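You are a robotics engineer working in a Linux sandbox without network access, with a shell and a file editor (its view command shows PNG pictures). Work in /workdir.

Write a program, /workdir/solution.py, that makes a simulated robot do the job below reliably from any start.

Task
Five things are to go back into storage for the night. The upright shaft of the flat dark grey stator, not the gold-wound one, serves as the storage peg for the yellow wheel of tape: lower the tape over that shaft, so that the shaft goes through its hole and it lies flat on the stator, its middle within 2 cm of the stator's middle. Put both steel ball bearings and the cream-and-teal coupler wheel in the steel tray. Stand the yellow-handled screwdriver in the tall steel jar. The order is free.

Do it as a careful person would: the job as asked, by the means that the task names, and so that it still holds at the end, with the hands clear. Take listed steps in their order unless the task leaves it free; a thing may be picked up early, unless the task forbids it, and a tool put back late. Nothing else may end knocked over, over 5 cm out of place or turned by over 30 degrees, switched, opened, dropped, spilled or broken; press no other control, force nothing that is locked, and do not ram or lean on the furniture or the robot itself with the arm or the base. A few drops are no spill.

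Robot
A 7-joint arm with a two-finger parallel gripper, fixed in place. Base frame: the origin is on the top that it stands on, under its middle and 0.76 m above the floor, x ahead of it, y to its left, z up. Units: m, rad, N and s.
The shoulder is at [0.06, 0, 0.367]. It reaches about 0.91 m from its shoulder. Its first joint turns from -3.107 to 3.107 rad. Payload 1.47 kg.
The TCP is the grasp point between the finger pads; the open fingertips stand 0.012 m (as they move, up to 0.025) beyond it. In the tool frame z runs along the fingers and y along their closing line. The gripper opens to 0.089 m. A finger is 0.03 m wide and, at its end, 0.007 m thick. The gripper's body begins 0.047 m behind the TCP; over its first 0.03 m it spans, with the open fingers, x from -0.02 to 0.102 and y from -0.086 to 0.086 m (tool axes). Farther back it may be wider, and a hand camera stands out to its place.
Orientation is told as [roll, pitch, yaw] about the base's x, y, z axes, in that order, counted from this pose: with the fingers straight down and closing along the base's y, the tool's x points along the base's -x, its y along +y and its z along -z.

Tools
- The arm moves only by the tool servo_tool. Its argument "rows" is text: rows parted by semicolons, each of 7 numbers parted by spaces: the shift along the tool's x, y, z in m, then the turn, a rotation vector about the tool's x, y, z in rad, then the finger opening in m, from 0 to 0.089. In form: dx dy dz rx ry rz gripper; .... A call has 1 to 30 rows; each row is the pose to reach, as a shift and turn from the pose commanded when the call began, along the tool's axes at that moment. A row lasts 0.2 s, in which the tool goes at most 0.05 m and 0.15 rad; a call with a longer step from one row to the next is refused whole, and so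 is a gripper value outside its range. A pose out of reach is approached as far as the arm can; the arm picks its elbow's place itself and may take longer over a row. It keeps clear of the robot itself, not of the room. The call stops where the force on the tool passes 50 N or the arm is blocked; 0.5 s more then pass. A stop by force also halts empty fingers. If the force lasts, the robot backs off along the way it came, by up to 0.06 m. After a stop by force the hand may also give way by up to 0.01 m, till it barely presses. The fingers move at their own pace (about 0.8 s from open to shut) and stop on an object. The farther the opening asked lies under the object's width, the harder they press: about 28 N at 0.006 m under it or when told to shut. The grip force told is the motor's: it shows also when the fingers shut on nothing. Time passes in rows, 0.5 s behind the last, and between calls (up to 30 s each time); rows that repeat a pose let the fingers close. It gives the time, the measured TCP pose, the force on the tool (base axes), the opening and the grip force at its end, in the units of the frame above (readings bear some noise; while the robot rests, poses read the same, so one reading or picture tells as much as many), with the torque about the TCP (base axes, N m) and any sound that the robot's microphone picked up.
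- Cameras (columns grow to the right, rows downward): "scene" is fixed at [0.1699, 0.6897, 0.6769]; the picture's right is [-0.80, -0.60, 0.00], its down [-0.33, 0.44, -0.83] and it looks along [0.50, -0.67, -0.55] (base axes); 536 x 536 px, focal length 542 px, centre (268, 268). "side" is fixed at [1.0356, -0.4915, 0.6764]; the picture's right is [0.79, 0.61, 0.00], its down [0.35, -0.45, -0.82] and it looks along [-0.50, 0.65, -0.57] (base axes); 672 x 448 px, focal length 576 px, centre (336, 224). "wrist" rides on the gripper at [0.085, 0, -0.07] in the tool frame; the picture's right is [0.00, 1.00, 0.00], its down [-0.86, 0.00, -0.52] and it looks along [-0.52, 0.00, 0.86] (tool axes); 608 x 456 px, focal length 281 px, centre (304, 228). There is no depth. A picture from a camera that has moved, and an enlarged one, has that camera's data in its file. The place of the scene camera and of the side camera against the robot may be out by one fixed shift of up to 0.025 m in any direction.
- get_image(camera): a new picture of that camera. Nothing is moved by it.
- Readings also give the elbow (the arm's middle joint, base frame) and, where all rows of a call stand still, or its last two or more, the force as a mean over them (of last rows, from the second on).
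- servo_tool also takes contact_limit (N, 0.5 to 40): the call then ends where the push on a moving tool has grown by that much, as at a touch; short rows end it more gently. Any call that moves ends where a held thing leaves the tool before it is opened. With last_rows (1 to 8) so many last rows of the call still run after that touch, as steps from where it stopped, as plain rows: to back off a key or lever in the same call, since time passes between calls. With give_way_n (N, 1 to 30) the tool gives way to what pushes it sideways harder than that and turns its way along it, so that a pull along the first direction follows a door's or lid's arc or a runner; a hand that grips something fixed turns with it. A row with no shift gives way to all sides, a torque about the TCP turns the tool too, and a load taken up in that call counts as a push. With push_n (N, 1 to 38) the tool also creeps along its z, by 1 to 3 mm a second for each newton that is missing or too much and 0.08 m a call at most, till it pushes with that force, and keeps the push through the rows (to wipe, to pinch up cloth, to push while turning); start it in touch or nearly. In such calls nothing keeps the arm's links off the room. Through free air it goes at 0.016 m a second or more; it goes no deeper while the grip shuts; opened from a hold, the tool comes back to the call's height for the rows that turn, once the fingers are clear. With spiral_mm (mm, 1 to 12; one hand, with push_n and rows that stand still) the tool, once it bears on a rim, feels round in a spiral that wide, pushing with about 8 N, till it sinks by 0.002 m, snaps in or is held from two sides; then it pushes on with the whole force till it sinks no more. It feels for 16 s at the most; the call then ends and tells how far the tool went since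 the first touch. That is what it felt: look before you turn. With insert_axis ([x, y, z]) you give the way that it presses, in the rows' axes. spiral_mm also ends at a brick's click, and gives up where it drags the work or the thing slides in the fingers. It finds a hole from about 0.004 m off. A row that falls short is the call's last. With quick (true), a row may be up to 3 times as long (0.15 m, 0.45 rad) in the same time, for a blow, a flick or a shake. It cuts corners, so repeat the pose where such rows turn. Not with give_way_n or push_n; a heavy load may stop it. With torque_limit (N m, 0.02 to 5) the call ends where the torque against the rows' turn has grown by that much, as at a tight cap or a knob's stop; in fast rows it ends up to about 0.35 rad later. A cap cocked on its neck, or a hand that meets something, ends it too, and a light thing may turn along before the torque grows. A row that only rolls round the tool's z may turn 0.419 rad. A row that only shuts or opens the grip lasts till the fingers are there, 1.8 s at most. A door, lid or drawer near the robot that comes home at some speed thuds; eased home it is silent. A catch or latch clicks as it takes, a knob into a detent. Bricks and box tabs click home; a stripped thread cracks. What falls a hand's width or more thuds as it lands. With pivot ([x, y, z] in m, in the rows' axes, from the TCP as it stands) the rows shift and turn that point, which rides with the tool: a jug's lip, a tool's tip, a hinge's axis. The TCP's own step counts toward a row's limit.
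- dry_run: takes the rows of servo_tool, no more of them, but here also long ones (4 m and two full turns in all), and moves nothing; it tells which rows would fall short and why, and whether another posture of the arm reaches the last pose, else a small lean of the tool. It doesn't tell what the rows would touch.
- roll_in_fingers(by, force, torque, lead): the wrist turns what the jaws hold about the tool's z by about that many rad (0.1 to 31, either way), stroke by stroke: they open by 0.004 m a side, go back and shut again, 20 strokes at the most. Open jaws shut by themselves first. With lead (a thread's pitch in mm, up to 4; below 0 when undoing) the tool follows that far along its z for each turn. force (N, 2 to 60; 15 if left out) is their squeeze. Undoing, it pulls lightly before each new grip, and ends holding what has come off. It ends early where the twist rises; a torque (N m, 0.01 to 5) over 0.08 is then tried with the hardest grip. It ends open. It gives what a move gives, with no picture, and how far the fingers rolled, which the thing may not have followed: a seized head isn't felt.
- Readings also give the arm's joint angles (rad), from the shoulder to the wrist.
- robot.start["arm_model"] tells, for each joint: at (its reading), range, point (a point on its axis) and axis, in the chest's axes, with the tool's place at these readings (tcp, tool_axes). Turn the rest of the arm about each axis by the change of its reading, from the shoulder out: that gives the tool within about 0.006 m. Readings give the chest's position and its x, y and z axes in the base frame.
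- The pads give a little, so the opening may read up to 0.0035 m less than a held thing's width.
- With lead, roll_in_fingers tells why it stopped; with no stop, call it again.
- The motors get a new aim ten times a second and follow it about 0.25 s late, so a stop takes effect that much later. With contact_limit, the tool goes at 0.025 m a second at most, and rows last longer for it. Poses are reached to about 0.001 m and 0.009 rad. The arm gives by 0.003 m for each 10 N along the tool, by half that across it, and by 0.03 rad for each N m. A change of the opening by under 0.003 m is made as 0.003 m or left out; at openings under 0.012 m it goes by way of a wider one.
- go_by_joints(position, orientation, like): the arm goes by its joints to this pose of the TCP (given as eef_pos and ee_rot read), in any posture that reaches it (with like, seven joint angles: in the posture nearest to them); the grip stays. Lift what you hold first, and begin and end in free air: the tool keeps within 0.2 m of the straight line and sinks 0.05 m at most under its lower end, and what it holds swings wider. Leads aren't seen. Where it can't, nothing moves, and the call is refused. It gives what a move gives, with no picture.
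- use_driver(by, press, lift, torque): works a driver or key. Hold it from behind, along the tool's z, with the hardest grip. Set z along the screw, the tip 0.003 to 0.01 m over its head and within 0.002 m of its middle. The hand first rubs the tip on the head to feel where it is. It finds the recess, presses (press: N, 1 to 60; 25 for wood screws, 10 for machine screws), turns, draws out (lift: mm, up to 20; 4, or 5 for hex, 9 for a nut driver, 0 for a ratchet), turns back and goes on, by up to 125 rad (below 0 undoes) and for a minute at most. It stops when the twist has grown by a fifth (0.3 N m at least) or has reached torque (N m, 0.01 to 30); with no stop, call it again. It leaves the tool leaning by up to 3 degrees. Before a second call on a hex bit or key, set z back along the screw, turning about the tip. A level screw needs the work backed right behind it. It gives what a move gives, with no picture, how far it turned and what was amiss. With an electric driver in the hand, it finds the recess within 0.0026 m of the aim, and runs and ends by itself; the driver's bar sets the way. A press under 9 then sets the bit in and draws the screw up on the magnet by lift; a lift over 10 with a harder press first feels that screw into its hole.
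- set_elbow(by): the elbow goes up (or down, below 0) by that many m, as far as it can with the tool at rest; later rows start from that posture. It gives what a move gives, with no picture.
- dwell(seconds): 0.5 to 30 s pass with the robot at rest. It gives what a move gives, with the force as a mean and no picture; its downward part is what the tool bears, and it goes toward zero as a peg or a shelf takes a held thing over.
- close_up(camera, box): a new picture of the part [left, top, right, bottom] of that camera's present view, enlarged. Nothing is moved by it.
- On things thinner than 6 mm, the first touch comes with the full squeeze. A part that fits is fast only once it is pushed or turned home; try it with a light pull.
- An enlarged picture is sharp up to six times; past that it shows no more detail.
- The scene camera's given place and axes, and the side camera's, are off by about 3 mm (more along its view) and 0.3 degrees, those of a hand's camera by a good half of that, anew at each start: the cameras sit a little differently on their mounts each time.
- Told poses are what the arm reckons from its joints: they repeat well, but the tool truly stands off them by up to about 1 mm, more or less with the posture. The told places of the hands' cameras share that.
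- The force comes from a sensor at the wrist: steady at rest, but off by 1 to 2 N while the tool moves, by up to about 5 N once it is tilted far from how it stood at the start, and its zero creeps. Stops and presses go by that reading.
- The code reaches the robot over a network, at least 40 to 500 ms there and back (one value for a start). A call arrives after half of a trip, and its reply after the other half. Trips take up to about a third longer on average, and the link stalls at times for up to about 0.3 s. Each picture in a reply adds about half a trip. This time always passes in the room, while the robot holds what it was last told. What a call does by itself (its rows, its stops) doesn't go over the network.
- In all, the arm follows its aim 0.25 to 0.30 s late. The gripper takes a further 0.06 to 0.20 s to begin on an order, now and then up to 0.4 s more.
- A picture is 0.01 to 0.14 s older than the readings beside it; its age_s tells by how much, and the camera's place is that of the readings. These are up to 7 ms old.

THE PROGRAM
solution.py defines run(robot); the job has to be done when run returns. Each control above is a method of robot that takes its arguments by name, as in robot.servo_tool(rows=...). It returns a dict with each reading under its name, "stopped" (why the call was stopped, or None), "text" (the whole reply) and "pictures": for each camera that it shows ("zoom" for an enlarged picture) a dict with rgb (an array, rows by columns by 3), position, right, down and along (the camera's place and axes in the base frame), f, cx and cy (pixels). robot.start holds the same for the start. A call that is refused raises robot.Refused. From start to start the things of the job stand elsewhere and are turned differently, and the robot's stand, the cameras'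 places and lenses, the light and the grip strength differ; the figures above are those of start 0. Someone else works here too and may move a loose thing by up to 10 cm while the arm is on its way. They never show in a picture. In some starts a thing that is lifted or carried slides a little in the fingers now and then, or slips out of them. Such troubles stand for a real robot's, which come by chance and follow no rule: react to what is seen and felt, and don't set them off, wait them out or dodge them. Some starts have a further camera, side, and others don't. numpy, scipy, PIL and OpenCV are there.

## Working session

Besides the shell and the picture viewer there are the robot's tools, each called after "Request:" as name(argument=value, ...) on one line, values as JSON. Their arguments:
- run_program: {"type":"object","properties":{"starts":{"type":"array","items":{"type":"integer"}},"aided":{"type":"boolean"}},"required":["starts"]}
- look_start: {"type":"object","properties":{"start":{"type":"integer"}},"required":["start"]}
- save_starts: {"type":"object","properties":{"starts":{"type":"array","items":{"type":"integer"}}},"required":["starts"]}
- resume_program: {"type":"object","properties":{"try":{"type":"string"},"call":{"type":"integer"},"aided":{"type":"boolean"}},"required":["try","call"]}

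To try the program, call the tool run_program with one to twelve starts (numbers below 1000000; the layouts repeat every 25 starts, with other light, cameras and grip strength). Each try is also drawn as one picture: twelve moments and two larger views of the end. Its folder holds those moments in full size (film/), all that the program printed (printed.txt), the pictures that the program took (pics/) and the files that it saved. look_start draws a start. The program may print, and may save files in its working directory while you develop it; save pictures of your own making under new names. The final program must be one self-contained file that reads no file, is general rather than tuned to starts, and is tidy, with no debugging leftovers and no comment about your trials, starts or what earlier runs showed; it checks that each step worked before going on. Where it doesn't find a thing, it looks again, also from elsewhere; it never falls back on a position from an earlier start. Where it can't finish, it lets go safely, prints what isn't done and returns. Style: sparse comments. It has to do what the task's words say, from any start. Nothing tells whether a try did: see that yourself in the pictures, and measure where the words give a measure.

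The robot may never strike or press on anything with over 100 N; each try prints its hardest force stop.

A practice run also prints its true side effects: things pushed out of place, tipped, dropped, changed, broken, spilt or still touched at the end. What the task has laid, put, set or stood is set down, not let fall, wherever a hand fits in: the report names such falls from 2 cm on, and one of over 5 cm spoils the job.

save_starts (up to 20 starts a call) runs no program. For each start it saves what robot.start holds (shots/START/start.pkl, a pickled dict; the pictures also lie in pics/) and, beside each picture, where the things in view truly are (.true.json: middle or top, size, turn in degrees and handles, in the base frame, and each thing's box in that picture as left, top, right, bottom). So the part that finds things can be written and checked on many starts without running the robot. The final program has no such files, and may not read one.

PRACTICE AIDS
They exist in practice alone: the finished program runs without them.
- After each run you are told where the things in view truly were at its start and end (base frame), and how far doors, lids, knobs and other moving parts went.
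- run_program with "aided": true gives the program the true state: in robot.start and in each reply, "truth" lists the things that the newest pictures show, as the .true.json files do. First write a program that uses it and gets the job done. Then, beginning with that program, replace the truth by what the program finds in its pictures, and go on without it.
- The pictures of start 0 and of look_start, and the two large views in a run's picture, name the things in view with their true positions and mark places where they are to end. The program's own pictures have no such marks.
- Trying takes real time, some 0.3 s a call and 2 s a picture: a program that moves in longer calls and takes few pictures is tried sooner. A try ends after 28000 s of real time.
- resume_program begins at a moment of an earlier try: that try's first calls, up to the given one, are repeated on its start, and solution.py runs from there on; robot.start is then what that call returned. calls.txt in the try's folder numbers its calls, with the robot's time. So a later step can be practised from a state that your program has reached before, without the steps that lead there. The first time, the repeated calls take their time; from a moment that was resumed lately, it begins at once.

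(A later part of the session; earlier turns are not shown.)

```bash
cd /workdir; ls; ls runs | tail -20; wc -l src/*; cat dev/build.sh; cat src/a_head.py src/b_see.py
```

```text
dev
pics
runs
shots
solution.py
src
start0
v
012_start9
013_start10
013_start12
013_start14
013_start15
013_start16
013_start17
014_start18
014_start19
014_start20
014_start21
014_start22
014_start23
014_start24
015_start25
015_start28
015_start29
015_start30
015_start31
015_start33
   77 src/a_head.py
  306 src/b_see.py
  212 src/c_arm.py
  508 src/d_job.py
 1103 total
#!/bin/bash
cd /workdir
cat src/a_head.py src/b_see.py src/c_arm.py src/d_job.py > solution.py
if [ "$1" = final ]; then sed -i -E '/^\s*say\(/d' solution.py; else cat dev/debug.py >> solution.py; fi
if [ "$1" = sab ]; then cat dev/sab.py >> solution.py; fi
python3 -c "import solution" && rm -rf __pycache__
"""Night storage: tape over the stator's shaft, bearings and coupler in the tray, screwdriver in the jar."""

from collections import Counter
from dataclasses import dataclass
from itertools import product

import cv2
import numpy as np
from scipy.ndimage import map_coordinates
from scipy.spatial.transform import Rotation

SHOULDER = np.array([0.06, 0.0, 0.367])
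UP = np.array([0.0, 0.0, 1.0])
OPEN = 0.089

# Sizes of the things, in m.
TOP = {"bearing": 0.010, "coupler": 0.026, "tape": 0.018, "driver": 0.011,
       "stator": 0.025, "tray": 0.035, "jar": 0.122, "stand": 0.142}
RADIUS = {"bearing": 0.0158, "coupler": 0.0255, "tape": 0.0257, "driver": 0.0115,
          "stator": 0.062, "jar": 0.055, "stand": 0.078}
TRAY_HALF = np.array([0.109, 0.079])
TRAY_FLOOR = 0.004
SHAFT_TOP, SHAFT_RADIUS = 0.067, 0.008
JAR_MOUTH, JAR_FOOT, JAR_FLOOR = 0.049, 0.044, 0.003
DRIVER_LENGTH, NECK, HANDLE_MIDDLE, BLADE_RADIUS = 0.269, 0.179, 0.224, 0.0033


class Trouble(Exception):
    """A step did not work; the bench has to be looked at again."""


@dataclass(eq=False)
class Thing:
    """A thing as seen. The driver's xy is its handle's middle and its angle points to the tip."""
    kind: str
    xy: np.ndarray
    angle: float = 0.0
    score: float = 1.0
    base: float = 0.0

    @property
    def top(self):
        return self.base + TOP[self.kind]

    @property
    def standing(self):
        return self.kind == "driver" and self.base > TOP["jar"]


def wrap(angle):
    return (angle + np.pi) % (2 * np.pi) - np.pi


def unit(angle):
    return np.stack([np.cos(angle), np.sin(angle)], -1)


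def normed(vector):
    return vector / np.linalg.norm(vector, axis=-1, keepdims=True)


def turn2(points, angle):
    c, s = np.cos(angle), np.sin(angle)
    return np.asarray(points) @ np.array([[c, s], [-s, c]])


def dist(a, b):
    return float(np.linalg.norm(np.asarray(a) - b))


def azimuth(point):
    return np.arctan2(point[1] - SHOULDER[1], point[0] - SHOULDER[0])


def ramp(x, zero, one):
    return np.clip((x - zero) / (one - zero), 0, 1)


# ---------------------------------------------------------------- seeing

class Picture:
    """A camera picture in log colours, with a mask of what the hand does not hide."""

    def __init__(self, data, hidden=()):
        self.position = np.asarray(data["position"], float)
        lens = np.array([[data["f"], 0, data["cx"] - 0.5], [0, data["f"], data["cy"] - 0.5], [0, 0, 1]])
        self.matrix = lens @ np.array([data["right"], data["down"], data["along"]])
        self.focal = data["f"]
        self.log = np.log(np.asarray(data["rgb"], np.float32) + 12)
        self.free = np.ones(self.log.shape[:2], np.float32)
        for corners in hidden:
            self.free[self.mask(corners)] = 0

    def mask(self, corners):
        """The pixels that a convex body covers."""
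        hull = cv2.convexHull(self.project(corners).round().astype(np.int32))
        return cv2.fillConvexPoly(np.zeros(self.free.shape, np.uint8), hull, 1) > 0

    def project(self, points):
        p = (np.asarray(points) - self.position) @ self.matrix.T
        return p[..., :2] / np.maximum(p[..., 2:], 1e-3)

    def sample(self, channel, points):
        uv = self.project(points)
        return map_coordinates(channel, [uv[..., 1], uv[..., 0]], order=1, mode="constant")

    def shows(self, points):
        return self.sample(self.free, points) > 0.99


def yellowness(log):
    return 2.5 * log[..., 1] - log[..., 2] - 1.5 * log[..., 0]


def circle(radius):
    """An outline: rows of x, y and the direction of the outward normal."""
    a = np.linspace(0, 2 * np.pi, 160, endpoint=False)
    return np.c_[radius * unit(a), a]


def band(inner, outer):
    return np.concatenate([circle(r)[:, :2] for r in np.linspace(inner, outer, 8)])


def edge(start, end):
    """A straight outline whose normal points to the right of its way."""
    way = np.subtract(end, start)
    points = np.linspace(start, end, int(np.hypot(*way) / 0.001) + 2)
    return np.c_[points, np.full(len(points), np.arctan2(-way[0], way[1]))]


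def rails(x0, x1, half):
    return np.r_[edge((x0, -half), (x1, -half)), edge((x1, half), (x0, half))]


def box_outline(hx, hy, corner):
    return np.r_[rails(corner - hx, hx - corner, hy),
                 edge((hx, corner - hy), (hx, hy - corner)), edge((-hx, hy - corner), (-hx, corner - hy))]


class Plan:
    """A picture redrawn from straight above, true to scale at height z."""

    def __init__(self, picture, z, middle, half, cell):
        n = int(half / cell)
        self.cell, self.origin = cell, np.asarray(middle[:2]) - n * cell
        warp = picture.matrix @ np.array([[cell, 0, 0], [0, cell, 0], np.r_[self.origin, z] - picture.position]).T
        pixel = dist(np.r_[middle[:2], z], picture.position) / picture.focal
        log = cv2.GaussianBlur(picture.log, (0, 0), 0.45 * cell / pixel) if cell > pixel else picture.log
        size, flags = (2 * n + 1,) * 2, cv2.WARP_INVERSE_MAP | cv2.INTER_LINEAR
        self.log = cv2.warpPerspective(log, warp, size, flags=flags, borderMode=cv2.BORDER_REPLICATE)
        steps = np.arange(size[0])
        ahead = warp[2, 0] * steps + warp[2, 1] * steps[:, None] + warp[2, 2] > 0.02
        self.seen = ((cv2.warpPerspective(picture.free, warp, size, flags=flags) > 0.99) & ahead).astype(np.float32)
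        self.blur = float(np.clip(0.6 * pixel / cell, 1.0, 2.0))

    @staticmethod
    def correlate(image, kernel):
        return cv2.filter2D(image, -1, kernel.astype(np.float32), borderType=cv2.BORDER_CONSTANT)

    def kernel(self, points, weights):
        k = int(np.abs(points).max() / self.cell) + 2
        at = points / self.cell + k
        low = np.floor(at).astype(int)
        out = np.zeros((2 * k + 1, 2 * k + 1))
        for step in product((0, 1), repeat=2):
            share = np.prod(1 - np.abs(at - low - step), axis=1)
            np.add.at(out, (low[:, 1] + step[1], low[:, 0] + step[0]), share * weights / len(points))
        return out

    def mean(self, image, points, least=0.9):
        """Mean of the image over the visible points, at every place; fades where too few are visible."""
        kernel = self.kernel(points, 1.0)
        seen = self.seen if image.ndim == 2 else self.seen[..., None]
        share = self.correlate(self.seen, kernel)
        return self.correlate(image * seen, kernel) / np.maximum(share, least).reshape(seen.shape)

    def colour(self, inner, outer):
        """Mean red-over-green and green-over-blue of a ring about every place."""
        mean = self.mean(self.log, band(inner, outer), 0.2)
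        return mean[..., 0] - mean[..., 1], mean[..., 1] - mean[..., 2]

    def spread(self, channel, points):
        mean = self.mean(channel, points, 0.2)
        return np.sqrt(np.maximum(self.mean(channel * channel, points, 0.2) - mean * mean, 0))

    def gradient(self, channel):
        smooth = cv2.GaussianBlur(channel, (0, 0), self.blur)
        return cv2.Sobel(smooth, -1, 1, 0) / 8, cv2.Sobel(smooth, -1, 0, 1) / 8

    def slopes(self, channel):
        """Unit vectors that point to the lower values of a channel."""
        gx, gy = self.gradient(channel)
        scale = -self.seen / np.sqrt(gx * gx + gy * gy + (0.03 / self.blur) ** 2)
        return gx * scale, gy * scale, 1

    def edges(self):
        """Edge directions at doubled angle, so that it doesn't matter which side is brighter."""
        gx, gy = self.gradient(self.log)
        a, b, power = (cv2.GaussianBlur(v.mean(2), (0, 0), 0.8 * self.blur)
                       for v in (gx * gx - gy * gy, 2 * gx * gy, gx * gx + gy * gy))
        scale = self.seen / (power + (0.025 / self.blur) ** 2)
        return a * scale, b * scale, 2

    def match(self, field, outline, angle=0.0, least=0.9):
        """How well the field agrees with an outline's normals, from -1 to 1, at every place."""
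        fx, fy, order = field
        points, normals = turn2(outline[:, :2], angle), order * (outline[:, 2] + angle)
        total = (self.correlate(fx, self.kernel(points, np.cos(normals)))
                 + self.correlate(fy, self.kernel(points, np.sin(normals))))
        return total / np.maximum(self.correlate(self.seen, self.kernel(points, 1.0)), least)

    def peaks(self, score, least, apart):
        score = score.copy()
        k = max(2, int(0.003 / self.cell))
        while True:
            row, col = np.unravel_index(score.argmax(), score.shape)
            best = float(score[row, col])
            if best < least:
                return
            rows, cols = np.mgrid[max(row - k, 0):min(row + k + 1, score.shape[0]),
                                  max(col - k, 0):min(col + k + 1, score.shape[1])]
            weight = np.maximum(score[rows, cols] - 0.93 * best, 0)
            at = np.array([(cols * weight).sum(), (rows * weight).sum()]) / weight.sum()
            yield best, self.origin + at * self.cell, (row, col)
            cv2.circle(score, (int(col), int(row)), int(apart / self.cell), 0, -1)


def greyness(plan, inner, outer, limit):
    tint = np.abs(np.diff(cv2.GaussianBlur(plan.log, (0, 0), 1.0), axis=2)).max(2)
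    return ramp(plan.mean(tint, band(inner, outer), 0.2), limit + 0.1, limit)


def score_bearing(plan, _):
    slopes = plan.slopes(plan.log[..., 2])
    rim = np.maximum(plan.match(slopes, circle(0.0155)), plan.match(plan.edges(), circle(0.0155)))
    yield np.minimum(rim, -plan.match(slopes, circle(0.0058))) * greyness(plan, 0.0085, 0.013, 0.15)


def score_coupler(plan, _):
    slopes = plan.slopes(plan.log[..., 1])
    rim = np.maximum(plan.match(slopes, circle(0.0253)), 1.15 * plan.match(plan.edges(), circle(0.0253)))
    red, green = plan.colour(0.012, 0.021)
    cream = ramp(np.abs(red), 0.22, 0.12) * ramp(np.abs(green - 0.1), 0.26, 0.18)
    plain = ramp(plan.spread(plan.log[..., 1], band(0.012, 0.021)), 0.22, 0.12)
    yield np.minimum(rim, -plan.match(slopes, circle(0.0087))) * cream * plain


def score_tape(plan, _):
    slopes = plan.slopes(plan.log[..., 1])
    rim = np.maximum(plan.match(slopes, circle(0.0257)), plan.match(plan.edges(), circle(0.0257)))
    red, green = plan.colour(0.0205, 0.024)
    yield np.minimum(rim, -plan.match(slopes, circle(0.0172))) * ramp(green - red, 0.08, 0.2)


def score_stator(plan, _):
    """The flat stator has 14 dark slots in a grey ring."""
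    points, blue = band(0.048, 0.057), plan.log[..., 2]
    mean, spread = plan.mean(blue, points, 0.2), plan.spread(blue, points) + 0.03
    share = np.maximum(plan.correlate(plan.seen, plan.kernel(points, 1.0)), 0.7)
    waves = []
    for weights in unit(14 * np.arctan2(points[:, 1], points[:, 0])).T:
        kernel = plan.kernel(points, weights)
        waves.append(plan.correlate(blue * plan.seen, kernel) - mean * plan.correlate(plan.seen, kernel))
    grey = greyness(plan, 0.048, 0.057, 0.3) * greyness(plan, 0.012, 0.028, 0.3)
    yield 2 * np.hypot(*waves) / share / spread * grey


def score_jar(plan, _):
    yield 1.1 * plan.match(plan.edges(), circle(0.0545), least=0.7) * greyness(plan, 0.01, 0.046, 0.18)


def score_stand(plan, _):
    """The gold-wound stator on its stand: copper coils inside a bright rim."""
    slopes = plan.slopes(plan.log[..., 1])
    rim = plan.match(slopes, circle(0.077), least=0.55) - plan.match(slopes, circle(0.069), least=0.55)
    yield 0.55 * rim * ramp(plan.colour(0.036, 0.057)[0], 0.15, 0.25)


def score_tray(plan, angles):
    edges, outline = plan.edges(), box_outline(*TRAY_HALF, 0.012)
    grey = greyness(plan, 0.01, 0.06, 0.16)
    for angle in angles:
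        yield 1.05 * plan.match(edges, outline, angle, least=0.6) * grey


def score_handle(plan, angles):
    yellow = yellowness(plan.log)
    slopes, gate = plan.slopes(yellow), ramp(plan.mean(yellow, band(0.002, 0.007)), 0.12, 0.28)
    outline = np.r_[rails(-0.041, 0.018, 0.0113), rails(0.026, 0.043, 0.0095),
                    edge((-0.045, 0.008), (-0.045, -0.008)), edge((0.045, -0.008), (0.045, 0.008))]
    for angle in angles:
        yield plan.match(slopes, outline, angle) * gate


def score_driver(plan, angles):
    edges, blade = plan.edges(), rails(0.05, 0.19, BLADE_RADIUS)
    for angle, handle in zip(angles, score_handle(plan, angles)):
        yield handle * (0.6 + 0.4 * plan.match(edges, blade, angle, least=0.15))


# For each kind: its scorer, the plan's cell size, the shape's extent and the least score.
FINDERS = {"bearing": (score_bearing, 0.001, 0.02, 0.84), "coupler": (score_coupler, 0.0015, 0.03, 0.68),
           "tape": (score_tape, 0.0012, 0.03, 0.8), "stator": (score_stator, 0.0015, 0.065, 0.72),
           "jar": (score_jar, 0.002, 0.06, 0.76), "stand": (score_stand, 0.003, 0.085, 0.65),
           "tray": (score_tray, 0.0015, 0.14, 0.8), "driver": (score_driver, 0.0015, 0.2, 0.8)}
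# Shapes that are not round are first searched coarsely, over half a turn.
ROUGH = {"tray": (score_tray, 0.004, 0.14, 0.65), "driver": (score_handle, 0.003, 0.05, 0.65)}


def search(picture, kind, finder, middle, half, base, angles=(0.0,), ease=1.0):
    scorer, cell, extent, least = finder
    plan = Plan(picture, base + TOP[kind], middle, half + extent, cell)
    maps = np.array(list(scorer(plan, angles)))
    return [Thing(kind, xy, angles[maps[:, row, col].argmax()], score, base)
            for score, xy, (row, col) in plan.peaks(maps.max(0), ease * least, 0.03)
            if np.abs(xy - middle[:2]).max() <= half]


def find(picture, kind, middle, half, base=0.0, ease=1.0):
    """All things of a kind within `half` of `middle` that stand at height `base`, the best first."""
    if kind not in ROUGH:
        return search(picture, kind, FINDERS[kind], middle, half, base, ease=ease)
    found = []
    for rough in search(picture, kind, ROUGH[kind], middle, half, base, np.arange(0, np.pi, 0.08))[:3]:
        angles = rough.angle + np.linspace(-0.07, 0.07, 11)
        if kind == "driver":
            angles = np.r_[angles, angles + np.pi]
        found += search(picture, kind, FINDERS[kind], rough.xy, 0.015, base, angles)[:1]
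    return sorted(found, key=lambda thing: -thing.score)


def find_in_place(picture, thing):
    """A thing where it is expected; less proof is asked for there, and least against the tray's shiny floor."""
    ease = 0.56 if thing.base == TRAY_FLOOR else 0.85
    angles = thing.angle + (np.linspace(-0.06, 0.06, 9) if thing.kind in ROUGH else np.zeros(1))
    return search(picture, thing.kind, FINDERS[thing.kind], thing.xy, 0.012, thing.base, angles, ease)[:1]


def find_standing(pictures, jar):
    """The driver in the jar: a yellow bar over the rim, at the same place in two pictures."""
    angles, backs = (grid.reshape(-1, 1) for grid in np.meshgrid(np.arange(0, 2 * np.pi, 0.04), np.arange(0, 0.045, 0.007)))
    toward = np.c_[unit(angles[:, 0]), np.zeros(len(angles))]
    tips = np.r_[jar.xy, JAR_FLOOR] - backs * toward
    ways = normed(np.r_[jar.xy, jar.top] + (JAR_MOUTH - BLADE_RADIUS) * toward - tips)
    spines = tips + np.linspace(NECK + 0.015, DRIVER_LENGTH - 0.01, 7)[:, None, None] * ways
    votes = []
    for picture in pictures:
        yellow, side = yellowness(picture.log), 0.021 * normed(np.cross(ways, spines - picture.position))
        beside = np.maximum(picture.sample(yellow, spines + side), picture.sample(yellow, spines - side))
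        votes.append((ramp(picture.sample(yellow, spines) - beside, 0.1, 0.3) * picture.shows(spines)).mean(0))
    score = np.sort(votes, axis=0)[-2:].sum(0) / 2
    best = score.argmax()
    middle = spines[3, best]
    return [Thing("driver", middle[:2], angles[best, 0] + np.pi, 1.0, middle[2])] if score[best] > 0.75 else []


def steel_below(picture, jar):
    """Whether what shows of the jar's mouth between the fingers is the grey of its inside."""
    grey = greyness(Plan(picture, jar.top, jar.xy, 0.05, 0.002), 0.01, 0.04, 0.18)
    say("steel", float(grey[len(grey) // 2, len(grey) // 2]))
    return grey[len(grey) // 2, len(grey) // 2] > 0.3


def flats_angle(picture, coupler):
    """The direction of one of the flats of the coupler's eight-sided top."""
    a = np.linspace(0, 2 * np.pi, 96, endpoint=False)
    rings = [np.c_[coupler.xy + r * unit(a), np.full(len(a), coupler.top)] for r in (0.0248, 0.0256, 0.0264)]
    colours = np.array([[picture.sample(picture.log[..., c], ring) for c in range(3)] for ring in rings])
    inside = np.c_[coupler.xy + 0.018 * unit(a), np.full(len(a), coupler.top)]
    cream = np.array([np.median(picture.sample(picture.log[..., c], inside)) for c in range(3)])
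    off = np.tanh(np.abs(colours - cream[:, None]).sum(1) / 0.5).mean(0)
    return float(np.angle((off * np.exp(8j * a)).sum()) / 8)


def clutter_points(picture, middle):
    """Places near `middle` that look neither like the wooden top nor like the yellow mat."""
    plan = Plan(picture, 0.004, middle, 0.07, 0.002)
    red, green = plan.log[..., 0] - plan.log[..., 1], plan.log[..., 1] - plan.log[..., 2]
    bare = (red > 0.07) & (red < 0.5) & (green > 0.0)
    rows, cols = np.nonzero(~bare & (plan.seen > 0))
    return plan.origin + np.c_[cols, rows] * plan.cell
```

```bash
cd /workdir; cat src/c_arm.py
```

```text
# ---------------------------------------------------------------- the hand and its room
# A pose is x, y, z, heading, tilt, spin. With no tilt the fingers point down and the hand camera stands out
# toward the heading; tilt swings the fingers toward the heading; spin rolls the hand about its own axis.

def frame(pose):
    return Rotation.from_euler("ZYZ", [pose[3], -pose[4], -pose[5]]).as_matrix() @ np.diag([1.0, -1.0, -1.0])


def pose_at(point, heading, tilt=0.0, spin=0.0):
    """The heading is kept within half a turn of straight outward, where the last joint has its range."""
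    outward = azimuth(point)
    return np.r_[point, outward + wrap(heading - outward), tilt, spin]


def tilted_pose(point, axes):
    heading, tilt, spin = Rotation.from_matrix(axes @ np.diag([1.0, -1.0, -1.0])).as_euler("ZYZ")
    return pose_at(point, heading + np.pi, tilt, wrap(np.pi - spin))


def raised(pose, by):
    return pose + [0, 0, by, 0, 0, 0]


def to_world(pose, points):
    return np.asarray(points) @ frame(pose).T + pose[:3]


def to_tool(pose, points):
    return (np.asarray(points) - pose[:3]) @ frame(pose)


def stretch(pose):
    """How far the wrist's centre is from the shoulder; the arm is straight at 0.649."""
    along = frame(pose)[:, 2]
    way = pose[:3] - 0.2467 * along - SHOULDER
    return np.hypot(way @ along, dist(way, (way @ along) * along) - 0.076)


def in_reach(pose):
    return 0.19 < stretch(pose) < 0.636


def fingertip(opening):
    """How far the fingertips stand beyond the TCP: they swing on 55 mm links."""
    return np.sqrt(0.055 ** 2 - (opening / 2 - 0.009) ** 2) - 0.030


def hand_boxes(opening):
    tip, inner = fingertip(opening), opening / 2
    boxes = [((-0.022, 0.022), (-0.052, 0.052), (-0.09, -0.047)), ((-0.04, 0.04), (-0.052, 0.052), (-0.16, -0.09)),
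             ((-0.057, -0.025), (-0.02, 0.02), (-0.11, -0.068)), ((0.04, 0.105), (-0.015, 0.015), (-0.11, -0.06)),
             ((-0.046, 0.046), (-0.046, 0.046), (-0.29, -0.16))]
    for side, (thick, back, front) in product((-1, 1), ((0.007, 0.018, 0.0), (0.014, 0.04, 0.018),
                                                        (0.03, 0.056, 0.04), (0.043, 0.085, 0.056))):
        boxes.append(((-0.015, 0.015), (side * inner, side * (inner + thick)), (tip - back, tip - front)))
    return boxes


def hand_points(opening):
    """Points on the hand's surface in the tool frame, closer together on the fingers."""
    points = []
    for box in hand_boxes(opening):
        step = 0.011 if box[2][1] > -0.04 else 0.025
        spans = [np.linspace(a, b, int(abs(b - a) / step) + 2) for a, b in box]
        points += [p for p in product(*spans) if any(v in ends for v, ends in zip(p, box))]
    return np.array(points)


def hand_shadow(opening):
    """Corners of the parts of the hand that its camera sees, in the tool frame."""
    boxes = hand_boxes(opening)
    grow = np.array([[-1, 1], [-1, 1], [-1, 1]]) * 0.001
    return [np.array(list(product(*(np.sort(box) + grow)))) for box in boxes[:1] + boxes[5:]]


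def block(xy, radius, top, half=(0.0, 0.0), angle=0.0):
    """An obstacle standing on the bench: a box with rounded corners."""
    return np.r_[xy, angle, half, radius, top]


ROBOT_BLOCKS = [block((-0.03, 0.043), 0.003, 0.102, (0.17, 0.172)), block(SHOULDER[:2], 0.065, 0.45)]


def blocks_of(thing):
    xy, angle = thing.xy, thing.angle
    if thing.kind == "tray":
        hx, hy = TRAY_HALF - 0.002
        return [block(xy + turn2(at, angle), 0.004, thing.top, half, angle)
                for at, half in (((0, hy), (hx, 0)), ((0, -hy), (hx, 0)), ((hx, 0), (0, hy)), ((-hx, 0), (0, hy)))]
    if thing.standing:
        return [block(xy, 0.025, thing.base + 0.05, (0.05, 0), angle)]
    if thing.kind == "driver":
        return [block(xy, RADIUS["driver"], 0.024, (0.036, 0), angle),
                block(xy + 0.134 * unit(angle), 0.004, 0.013, (0.09, 0), angle)]
    if thing.kind == "stator":
        return [block(xy, RADIUS["stator"], thing.top), block(xy, SHAFT_RADIUS, SHAFT_TOP)]
    if thing.kind == "stand":
        return [block(xy, RADIUS["stand"] + 0.003, 0.155)]
    return [block(xy, RADIUS[thing.kind], thing.top)]


def clearance(points, blocks):
    """The least distance from world points to the obstacles, up to 5 cm."""
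    least = 0.05
    low, high = points.min(0), points.max(0)
    for x, y, angle, hx, hy, radius, top in blocks:
        span = np.hypot(hx, hy) + radius + least
        if low[2] > top + least or x + span < low[0] or x - span > high[0] or y + span < low[1] or y - span > high[1]:
            continue
        local = np.maximum(np.abs(turn2(points[:, :2] - (x, y), -angle)) - (hx, hy), 0)
        beside, above = np.hypot(*local.T) - radius, points[:, 2] - top
        outside = np.hypot(np.maximum(beside, 0), np.maximum(above, 0))
        least = min(least, (outside + np.minimum(np.maximum(beside, above), 0)).min())
    return least


def between(start, end, step, turn):
    """Poses on the way from start to end, the start left out."""
    way = end - start
    count = max(1, int(np.ceil(max(np.linalg.norm(way[:3]) / step, np.abs(way[3:]).sum() / turn))))
    return [start + way * (i + 1) / count for i in range(count)]


class Arm:
    """Sends poses to the robot and keeps track of the commanded one."""

    def __init__(self, robot):
        self.robot, self.opening = robot, OPEN
        self.read(robot.start)
        self.point, self.axes = self.told_point, self.told_axes
        self.pose = pose_at(self.point, np.arctan2(self.axes[1, 0], self.axes[0, 0]))

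    def read(self, reply):
        self.reply, self.gap = reply, reply["finger_gap"]
        self.told_point = np.array(reply["eef_pos"])
        self.told_axes = Rotation.from_euler("xyz", reply["ee_rot"]).as_matrix() @ np.diag([-1.0, 1.0, -1.0])

    def rows(self, poses):
        rows = [np.r_[(pose[:3] - self.point) @ self.axes,
                      Rotation.from_matrix(self.axes.T @ frame(pose)).as_rotvec(), self.opening] for pose in poses]
        return "; ".join(" ".join(f"{value:.5f}" for value in row) for row in rows)

    def settle(self, poses):
        """Take the commanded pose from the rows, or from the readings where the arm did not get there."""
        def miss(pose):
            turn = Rotation.from_matrix(frame(pose).T @ self.told_axes).magnitude()
            return max(dist(pose[:3], self.told_point), 0.15 * turn)

        self.pose = min(poses, key=miss).copy() if self.reply["stopped"] or miss(poses[-1]) > 0.004 else poses[-1].copy()
        self.point, self.axes = self.pose[:3].copy(), frame(self.pose)
        if miss(self.pose) > 0.003:
            self.axes = self.told_axes
        if self.reply["stopped"] or dist(self.point, self.told_point) > 0.0025:
            self.point = self.pose[:3] = self.told_point
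        return not self.reply["stopped"] and miss(poses[-1]) < 0.008

    def follow(self, waypoints, step=0.04, **options):
        """Go through the waypoints, resting for a row at each; true if the last one was reached."""
        start = self.pose
        poses = [] if np.allclose(self.axes, frame(start), atol=0.01) else [start]
        for waypoint in waypoints:
            leg = between(start, waypoint, step, 0.13)
            if len(leg) > 2:
                leg = [(2 * start + leg[0]) / 3] + leg[:-1] + [(leg[-2] + 2 * leg[-1]) / 3, leg[-1]]
            poses, start = poses + poses[-1:] + leg, waypoint
        while poses:
            count = 1
            while count < min(30, len(poses)) and np.abs(poses[count][3:] - self.pose[3:]).sum() < 2.9:
                count += 1
            call, poses, begun = poses[:count], poses[count:], self.pose
            self.read(self.robot.servo_tool(rows=self.rows(call), **options))
            if not self.settle([begun] + call):
                return False
        return True

    def move(self, *waypoints, step=0.04):
        if not self.follow(waypoints, step):
            raise Trouble(self.reply["stopped"] or "the arm fell short")

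    def feel(self, goal, force=3.0):
        """Go slowly toward a pose; true if something was touched on the way."""
        self.follow([goal], step=0.004, contact_limit=force)
        return "force" in (self.reply["stopped"] or "")

    def grip(self, opening):
        self.opening = float(np.clip(opening, 0, OPEN))
        self.read(self.robot.servo_tool(rows=f"0 0 0 0 0 0 {self.opening:.4f}"))

    def can_reach(self, waypoints):
        poses = [pose for a, b in zip([self.pose] + waypoints, waypoints) for pose in between(a, b, 0.3, 0.8)]
        return "would fall short: row" not in self.robot.dry_run(rows=self.rows(poses[:30]))["text"]

    def jump(self, pose):
        """Go by the joints into a posture with the elbow up and the last joint mid-range."""
        orientation = Rotation.from_matrix(frame(pose) @ np.diag([-1.0, 1.0, -1.0])).as_euler("xyz")
        like = [float(azimuth(pose)), -0.3, 0.0, 1.8, 0.0, 1.0, 0.0]
        try:
            self.read(self.robot.go_by_joints(position=pose[:3].tolist(), orientation=orientation.tolist(), like=like))
        except self.robot.Refused:
            return False
        return self.settle([pose])

    def twisted(self):
        joints = self.reply["joint angles"]
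        return abs(joints[2]) > 1.4 or abs(joints[4]) > 1.8

    def look(self, hidden=()):
        data = self.robot.get_image(camera="wrist")["pictures"]["wrist"]
        parts = hand_shadow(self.gap) + list(hidden)
        return Picture(data, [part @ self.told_axes.T + self.told_point for part in parts])
```

```bash
cd /workdir; sed -n 1,330p src/d_job.py
```

```text
# ---------------------------------------------------------------- the job

COUNT = {"stator": 1, "tray": 1, "jar": 1, "stand": 1, "coupler": 1, "tape": 1, "bearing": 2, "driver": 1}
HOME = {"bearing": "tray", "coupler": "tray", "tape": "stator", "driver": "jar"}
NAMES = {"coupler": "the coupler", "tape": "the tape", "bearing": "a ball bearing", "driver": "the screwdriver"}
WIDTH = {"coupler": 0.049, "tape": 0.0515, "bearing": 0.0315, "driver": 0.022}
# How high above a thing's foot the fingertips stay.
TIP_HEIGHT = {"coupler": 0.009, "tape": 0.006, "bearing": 0.002, "driver": 0.002}
# Places to look from: swing from the middle of the work, distance out, height and tilt.
STATIONS = ((0.0, 0.74, 0.34, 0.7), (0.0, 0.58, 0.34, 0.55), (0.0, 0.42, 0.36, 0.3), (-0.12, 0.68, 0.36, 0.9),
            (0.25, 0.66, 0.36, 0.6), (0.35, 0.42, 0.34, 0.2), (-0.3, 0.4, 0.3, 0.15), (-0.25, 0.62, 0.28, 0.45))
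# The driver's handle: distance from the tip and radius.
HANDLE = ((0.184, 0.009), (0.235, 0.0113), (0.259, 0.0112), (0.268, 0.0078))
SWINGS = np.arange(-2.7, 2.71, 0.1)
SLANT = 0.4
MOST_SETBACKS = 6


@dataclass
class Load:
    """A thing in the fingers: its foot (the driver's tip) and the way up from there, in the tool frame."""
    kind: str
    foot: np.ndarray
    axis: np.ndarray
    taken_at: np.ndarray

    def parts(self):
        """Points round each convex part."""
        if self.kind == "driver":
            shapes = ([(height, BLADE_RADIUS) for height in np.linspace(0, NECK, 16)], HANDLE)
        else:
            shapes = ([(0, RADIUS[self.kind]), (TOP[self.kind], RADIUS[self.kind])],)
        across = np.array([0.0, 1.0, 0.0])
        spokes = unit(np.arange(16) * np.pi / 8) @ [across, np.cross(across, self.axis)]
        return [np.concatenate([self.foot + height * self.axis + radius * spokes for height, radius in shape])
                for shape in shapes]

    def follow_swivel(self, picture, point, axes):
        """The driver can swivel between the pads: fit its handle to the yellow in the picture; gives the change."""
        yellow = ramp(yellowness(picture.log), 0.2, 0.6) - 0.5
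        pivot = self.foot + HANDLE_MIDDLE * self.axis
        handle = self.parts()[1] - pivot

        def cover(angle):
            corners = (Rotation.from_rotvec([0, angle, 0]).apply(handle) + pivot) @ axes.T + point
            return max(yellow[picture.mask(corners + aside * axes[:, 1])].sum() for aside in (-0.0015, 0, 0.0015))

        angle = max(np.arange(-1.0, 1.0, 0.02), key=cover)
        self.axis = Rotation.from_rotvec([0, angle, 0]).apply(self.axis)
        self.foot = pivot - HANDLE_MIDDLE * self.axis
        return abs(angle)


def strongest(sightings):
    """The best sightings, as many of each kind as there are."""
    things = []
    for thing in sorted(sightings, key=lambda sighting: -sighting.score):
        same = [other for other in things if other.kind == thing.kind]
        if len(same) < COUNT[thing.kind] and all(dist(thing.xy, other.xy) > 0.025 for other in same):
            things.append(thing)
    return things


def first(things, kind):
    return next((thing for thing in things if thing.kind == kind), None)


def lacking(sightings):
    """Kinds not yet seen for sure. A driver that stands in the jar can look faintly like a lying one."""
    sure = [thing.kind for thing in strongest(sightings) if thing.kind != "driver" or thing.score > 0.9]
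    return [kind for kind, count in COUNT.items() if sure.count(kind) < count]


def in_tray(thing, tray):
    return tray is not None and bool(np.all(np.abs(turn2(thing.xy - tray.xy, -tray.angle)) < TRAY_HALF - 0.012))


def sight(picture, kind, things):
    """Every thing of a kind in a picture, be it on the bench, in the tray or on the stator."""
    found = [thing for thing in find(picture, kind, picture.position, 0.42) if dist(thing.xy, SHOULDER[:2]) < 1.0]
    home = first(things, HOME.get(kind))
    if home and home.kind == "tray":
        found = ([thing for thing in found if not in_tray(thing, home)]
                 + [thing for thing in find(picture, kind, home.xy, 0.13, TRAY_FLOOR, 0.75) if in_tray(thing, home)])
    elif home and home.kind == "stator":
        found = ([thing for thing in found if dist(thing.xy, home.xy) > 0.08]
                 + [thing for thing in find(picture, kind, home.xy, 0.07, home.top) if dist(thing.xy, home.xy) < 0.07])
    return found


def middle_direction(things):
    azimuths = [azimuth(thing.xy) for thing in things]
    return (min(azimuths) + max(azimuths)) / 2


def viewpoint(thing, back, height, swing=0.0):
    """A pose from which the thing shows above the fingers in the picture."""
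    far, heading = dist(thing.xy, SHOULDER[:2]), azimuth(thing.xy) + swing
    out = max(far - back, 0.45)
    tilt = 0.3 + np.arctan2(far - out, height + 0.1 - thing.top)
    return pose_at(np.r_[SHOULDER[:2] + out * unit(heading), height], heading, tilt)


class Job:
    def __init__(self, robot):
        self.robot, self.arm = robot, Arm(robot)
        self.things, self.load, self.direction = [], None, 0.0
        self.setbacks, self.dice = Counter(), np.random.default_rng(0)

    # ------------------------------------------------------------ what is where

    def one(self, kind):
        return first(self.things, kind)

    def blocks(self, without=None):
        return ROBOT_BLOCKS + [b for thing in self.things if thing is not without for b in blocks_of(thing)]

    def stored(self, thing):
        home = self.one(HOME[thing.kind])
        if thing.kind == "tape":
            return home is not None and thing.base > 0 and dist(thing.xy, home.xy) < 0.018
        return thing.standing if thing.kind == "driver" else in_tray(thing, home)

    def undone(self):
        done = Counter(thing.kind for thing in self.things if thing.kind in HOME and self.stored(thing))
        return [kind for kind in HOME for _ in range(COUNT[kind] - done[kind])]

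    def look(self):
        return self.arm.look(self.load.parts() if self.load else ())

    def station(self, swing, out, height, tilt):
        heading = self.direction + swing
        return pose_at(np.r_[SHOULDER[:2] + out * unit(heading), height], heading, tilt)

    def unfold(self):
        """Find where the work lies, first by the fixed cameras, and bring the hand over it."""
        arm = self.arm
        pictures = [Picture(data) for name, data in self.robot.start["pictures"].items() if name != "wrist"]
        seen = [thing for picture in pictures for kind in ("coupler", "tape", "stator")
                for thing in find(picture, kind, np.array([0.4, 0.0]), 0.75)[:1]]
        if seen:
            self.direction = float(np.median([azimuth(thing.xy) for thing in seen]))
        arm.move(np.r_[SHOULDER[:2] + 0.35 * unit(azimuth(arm.pose)), 0.43, arm.pose[3:]])
        if not arm.jump(self.station(*STATIONS[2])):
            self.travel(self.station(*STATIONS[2]))
        picture = self.look()
        seen = strongest([thing for kind in COUNT for thing in sight(picture, kind, [])])
        if seen:
            self.direction = middle_direction(seen)

    def viewpoints(self, seen):
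        """Over the bench, then over the home of whatever is still missing, then from the sides."""
        yield from (self.station(*station) for station in STATIONS[:3])
        for kind, aim in product(HOME, ((0.12, 0.34, 0.08), (0.2, 0.32, -0.08))):
            home = first(strongest(seen), HOME[kind])
            if home and kind in lacking(seen):
                yield viewpoint(home, *aim)
        yield from (self.station(*station) for station in STATIONS[3:])

    def survey(self):
        """Look from one place after another until everything has been seen."""
        arm, pictures, unsearched, seen = self.arm, [], [], []
        arm.opening = OPEN
        for pose in self.viewpoints(seen):
            if not arm.follow(self.route(arm.pose, pose)) and arm.twisted():
                self.untwist()
                arm.follow(self.route(arm.pose, pose))
            picture = self.look()
            pictures.append(picture)
            unsearched.append(picture)
            seen += [t for thing in self.things if not thing.standing for t in find_in_place(picture, thing)]
            if len(pictures) >= 3:
                for kind in lacking(seen):
                    seen += [thing for view in unsearched for thing in sight(view, kind, strongest(seen))]
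                unsearched = []
                if first(seen, "jar") and "driver" in lacking(seen):
                    seen += find_standing(pictures, first(strongest(seen), "jar"))
            if not lacking(seen):
                break
        found = strongest(seen)
        self.things = found + [thing for thing in self.things if thing.kind not in HOME and not first(found, thing.kind)]
        if self.things:
            self.direction = middle_direction(self.things)
        say("survey", len(pictures), self.direction, self.things)
        if arm.twisted():
            self.untwist()

    def see_again(self, thing, picture):
        """Correct a thing's place from a picture; gives how far it had moved, or None if it isn't seen."""
        others = [other for other in self.things if other.kind == thing.kind and other is not thing]
        found = find_in_place(picture, thing) or [t for t in find(picture, thing.kind, thing.xy, 0.13, thing.base)
                                                  if all(dist(t.xy, other.xy) > 0.015 for other in others)]
        say("see", thing, found)
        if not found:
            return None
        moved = dist(thing.xy, found[0].xy)
        thing.xy, thing.angle = found[0].xy, found[0].angle
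        return moved

    # ------------------------------------------------------------ moving about

    def ranked(self, options, kind):
        """Options by their cost; after a setback the order is shaken, so that another one is tried."""
        shake = 0.4 * self.setbacks[kind]
        return [option[1:] for option in sorted(options, key=lambda option: option[0] + shake * self.dice.random())]

    def route(self, start, goal, without=None):
        """The lowest way to a pose that clears everything: straight, or else up, across and down."""
        body = np.concatenate([hand_points(max(self.arm.gap, self.arm.opening))] + (self.load.parts() if self.load else []))
        blocks = self.blocks(without)
        for height in [None] + list(max(start[2], goal[2]) + np.arange(0, 0.3, 0.01)):
            ends = [start, goal] if height is None else [raised(pose, height - pose[2]) for pose in (start, goal)]
            sweep = (to_world(pose, body) for pose in [ends[0]] + between(*ends, 0.015, 0.1))
            if all(points[:, 2].min() > 0.038 and clearance(points, blocks) > 0.009 for points in sweep):
                return [b for a, b in zip([start] + ends, ends + [goal]) if dist(a, b) > 1e-6] or [goal]
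        raise Trouble("no free way for the hand")

    def travel(self, goal, without=None):
        self.arm.move(*self.route(self.arm.pose, goal, without), step=0.03 if self.load else 0.04)
        self.check_grip()

    def untwist(self):
        """Renew the arm's posture, high over the middle of the bench where the hand may swing."""
        pose = self.station(*STATIONS[1])
        self.arm.follow(self.route(self.arm.pose, pose))
        if dist(self.arm.pose[:3], pose[:3]) < 0.06:
            self.arm.jump(pose)

    # ------------------------------------------------------------ picking up

    def grasp_pose(self, thing, heading, tilt):
        height = thing.base + TIP_HEIGHT[thing.kind] + 0.015 * abs(np.sin(tilt))
        pose = pose_at(np.r_[thing.xy, height], heading, tilt)
        pose[:2] += max(thing.top - 0.003 - height, 0) * np.tan(tilt) * unit(heading)
        pose[:3] -= fingertip(WIDTH[thing.kind] - 0.002) * frame(pose)[:, 2]
        return pose

    def grasp_ways(self, thing, flats):
        """Headings and tilts for the hand, each with its cost. The driver is held with the fingers slanted to its tip."""
        if thing.kind == "driver":
            return [(3 * (SLANT - slant) + 2.5 * (way > 0), thing.angle + np.pi * (way < 0), way * slant)
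                    for way in (-1, 1) for slant in np.linspace(SLANT, 0, 5)]
        headings = azimuth(thing.xy) + SWINGS if flats is None else flats + np.arange(8) * np.pi / 4
        # A far tray is reached with a tilted hand, so the coupler, which goes in last, is gripped that way.
        wanted = 0.36 * ramp(dist(self.one("tray").xy, SHOULDER[:2]), 0.68, 0.77) if thing.kind == "coupler" else 0.0
        return [(3 * abs(tilt - wanted), heading, tilt) for heading in headings for tilt in 0.12 * np.arange(-2, 4)]

    def plan_grasp(self, thing, picture=None):
        """The pose and the opening that leave the most room round the hand."""
        kind, outward, blocks = thing.kind, azimuth(thing.xy), self.blocks(thing)
        flats = flats_angle(picture, thing) if picture and kind == "coupler" else None
        clutter = clutter_points(picture, thing.xy) - thing.xy if picture else np.zeros((0, 2))
        clutter = clutter[np.linalg.norm(clutter, axis=1) > RADIUS[kind] + 0.004]
        options = []
        for spare in (0.02, 0.012):
            opening = WIDTH[kind] + spare
            points = hand_points(opening)
            for cost, heading, tilt in self.grasp_ways(thing, flats):
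                pose = self.grasp_pose(thing, heading, tilt)
                if abs(pose[3] - outward) > 2.75 or not (in_reach(pose) and in_reach(raised(pose, 0.09))):
                    continue
                room = clearance(to_world(pose, points), blocks)
                along, across = np.abs(turn2(clutter, -heading)).T
                under = np.sum((along < 0.018) & (across < opening / 2 + 0.012))
                cost += (3 * ramp(room, 0.018, 0.0) + min(under / 30, 1.5) + 0.25 * abs(pose[3] - outward)
                         + 0.3 * abs(pose[3] - self.arm.pose[3]) * bool(picture) + 0.6 * (spare < 0.02)
                         + 0.5 * ramp(stretch(pose), 0.62, 0.636))
                if room > 0.002:
                    options.append((cost, pose, opening))
        if not options:
            raise Trouble("there is no room to grip it")
        return self.ranked(options, kind)[0]

    def approach(self, thing):
        """Hover over a thing, following it if it has been moved; gives the picture from there."""
        for _ in range(4):
            view = raised(self.plan_grasp(thing)[0], 0.1)
            view[4] = max(view[4], 0.0)
            self.travel(view)
            picture = self.look()
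            moved = self.see_again(thing, picture)
            if moved is None:
                break
            if moved < 0.02:
                return picture
        raise Trouble("it is not where it was")

    def pick(self, thing):
        arm, kind = self.arm, thing.kind
        pose, arm.opening = self.plan_grasp(thing, self.approach(thing))
        say("grasp", pose, arm.opening)
        self.travel(raised(pose, max(TOP[kind], TOP["tray"] - thing.base) + 0.008), thing)
        if arm.feel(pose) and arm.pose[2] > pose[2] + 0.003:
            raise Trouble("the fingers met something on their way down")
        arm.grip(WIDTH[kind] - 0.012)
        foot, axis = np.r_[thing.xy, thing.base], UP
        if kind == "driver":
            foot = np.r_[thing.xy + HANDLE_MIDDLE * unit(thing.angle), BLADE_RADIUS]
            axis = normed(np.r_[thing.xy, thing.top] - foot)
        self.load = Load(kind, to_tool(arm.pose, foot) * [1, 0, 1], normed(axis @ frame(arm.pose) * [1, 0, 1]), arm.pose)
        self.things.remove(thing)
        self.check_grip()
        say("load", self.load.foot, self.load.axis, bool(self.look()))
        arm.move(raised(arm.pose, 0.105 if kind == "driver" else 0.046 - thing.base), step=0.03)
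        self.check_grip()

    def holding(self):
        return self.load is not None and -0.007 < self.arm.gap - WIDTH[self.load.kind] < 0.005

    def check_grip(self):
        if self.load and not self.holding():
            raise Trouble("it is not in the fingers")

    def check_swivel(self, picture):
        self.check_grip()
        change = self.load.follow_swivel(picture, self.arm.told_point, self.arm.told_axes)
        say("swivel", change, self.load.foot, self.load.axis)
        return change

    # ------------------------------------------------------------ setting down

    def holding_pose(self, foot, heading, lean=0.0):
        """The pose that puts the load's foot on a point, with the load level or leaning a little."""
        pose = pose_at(foot, heading, np.arctan2(self.load.axis[0], -self.load.axis[2]) + lean)
        pose[:3] -= frame(pose) @ self.load.foot
        return pose

    def set_down(self, pose, early, force=3.0):
        """Lower the load till it is felt to rest, at most `early` above the pose."""
```

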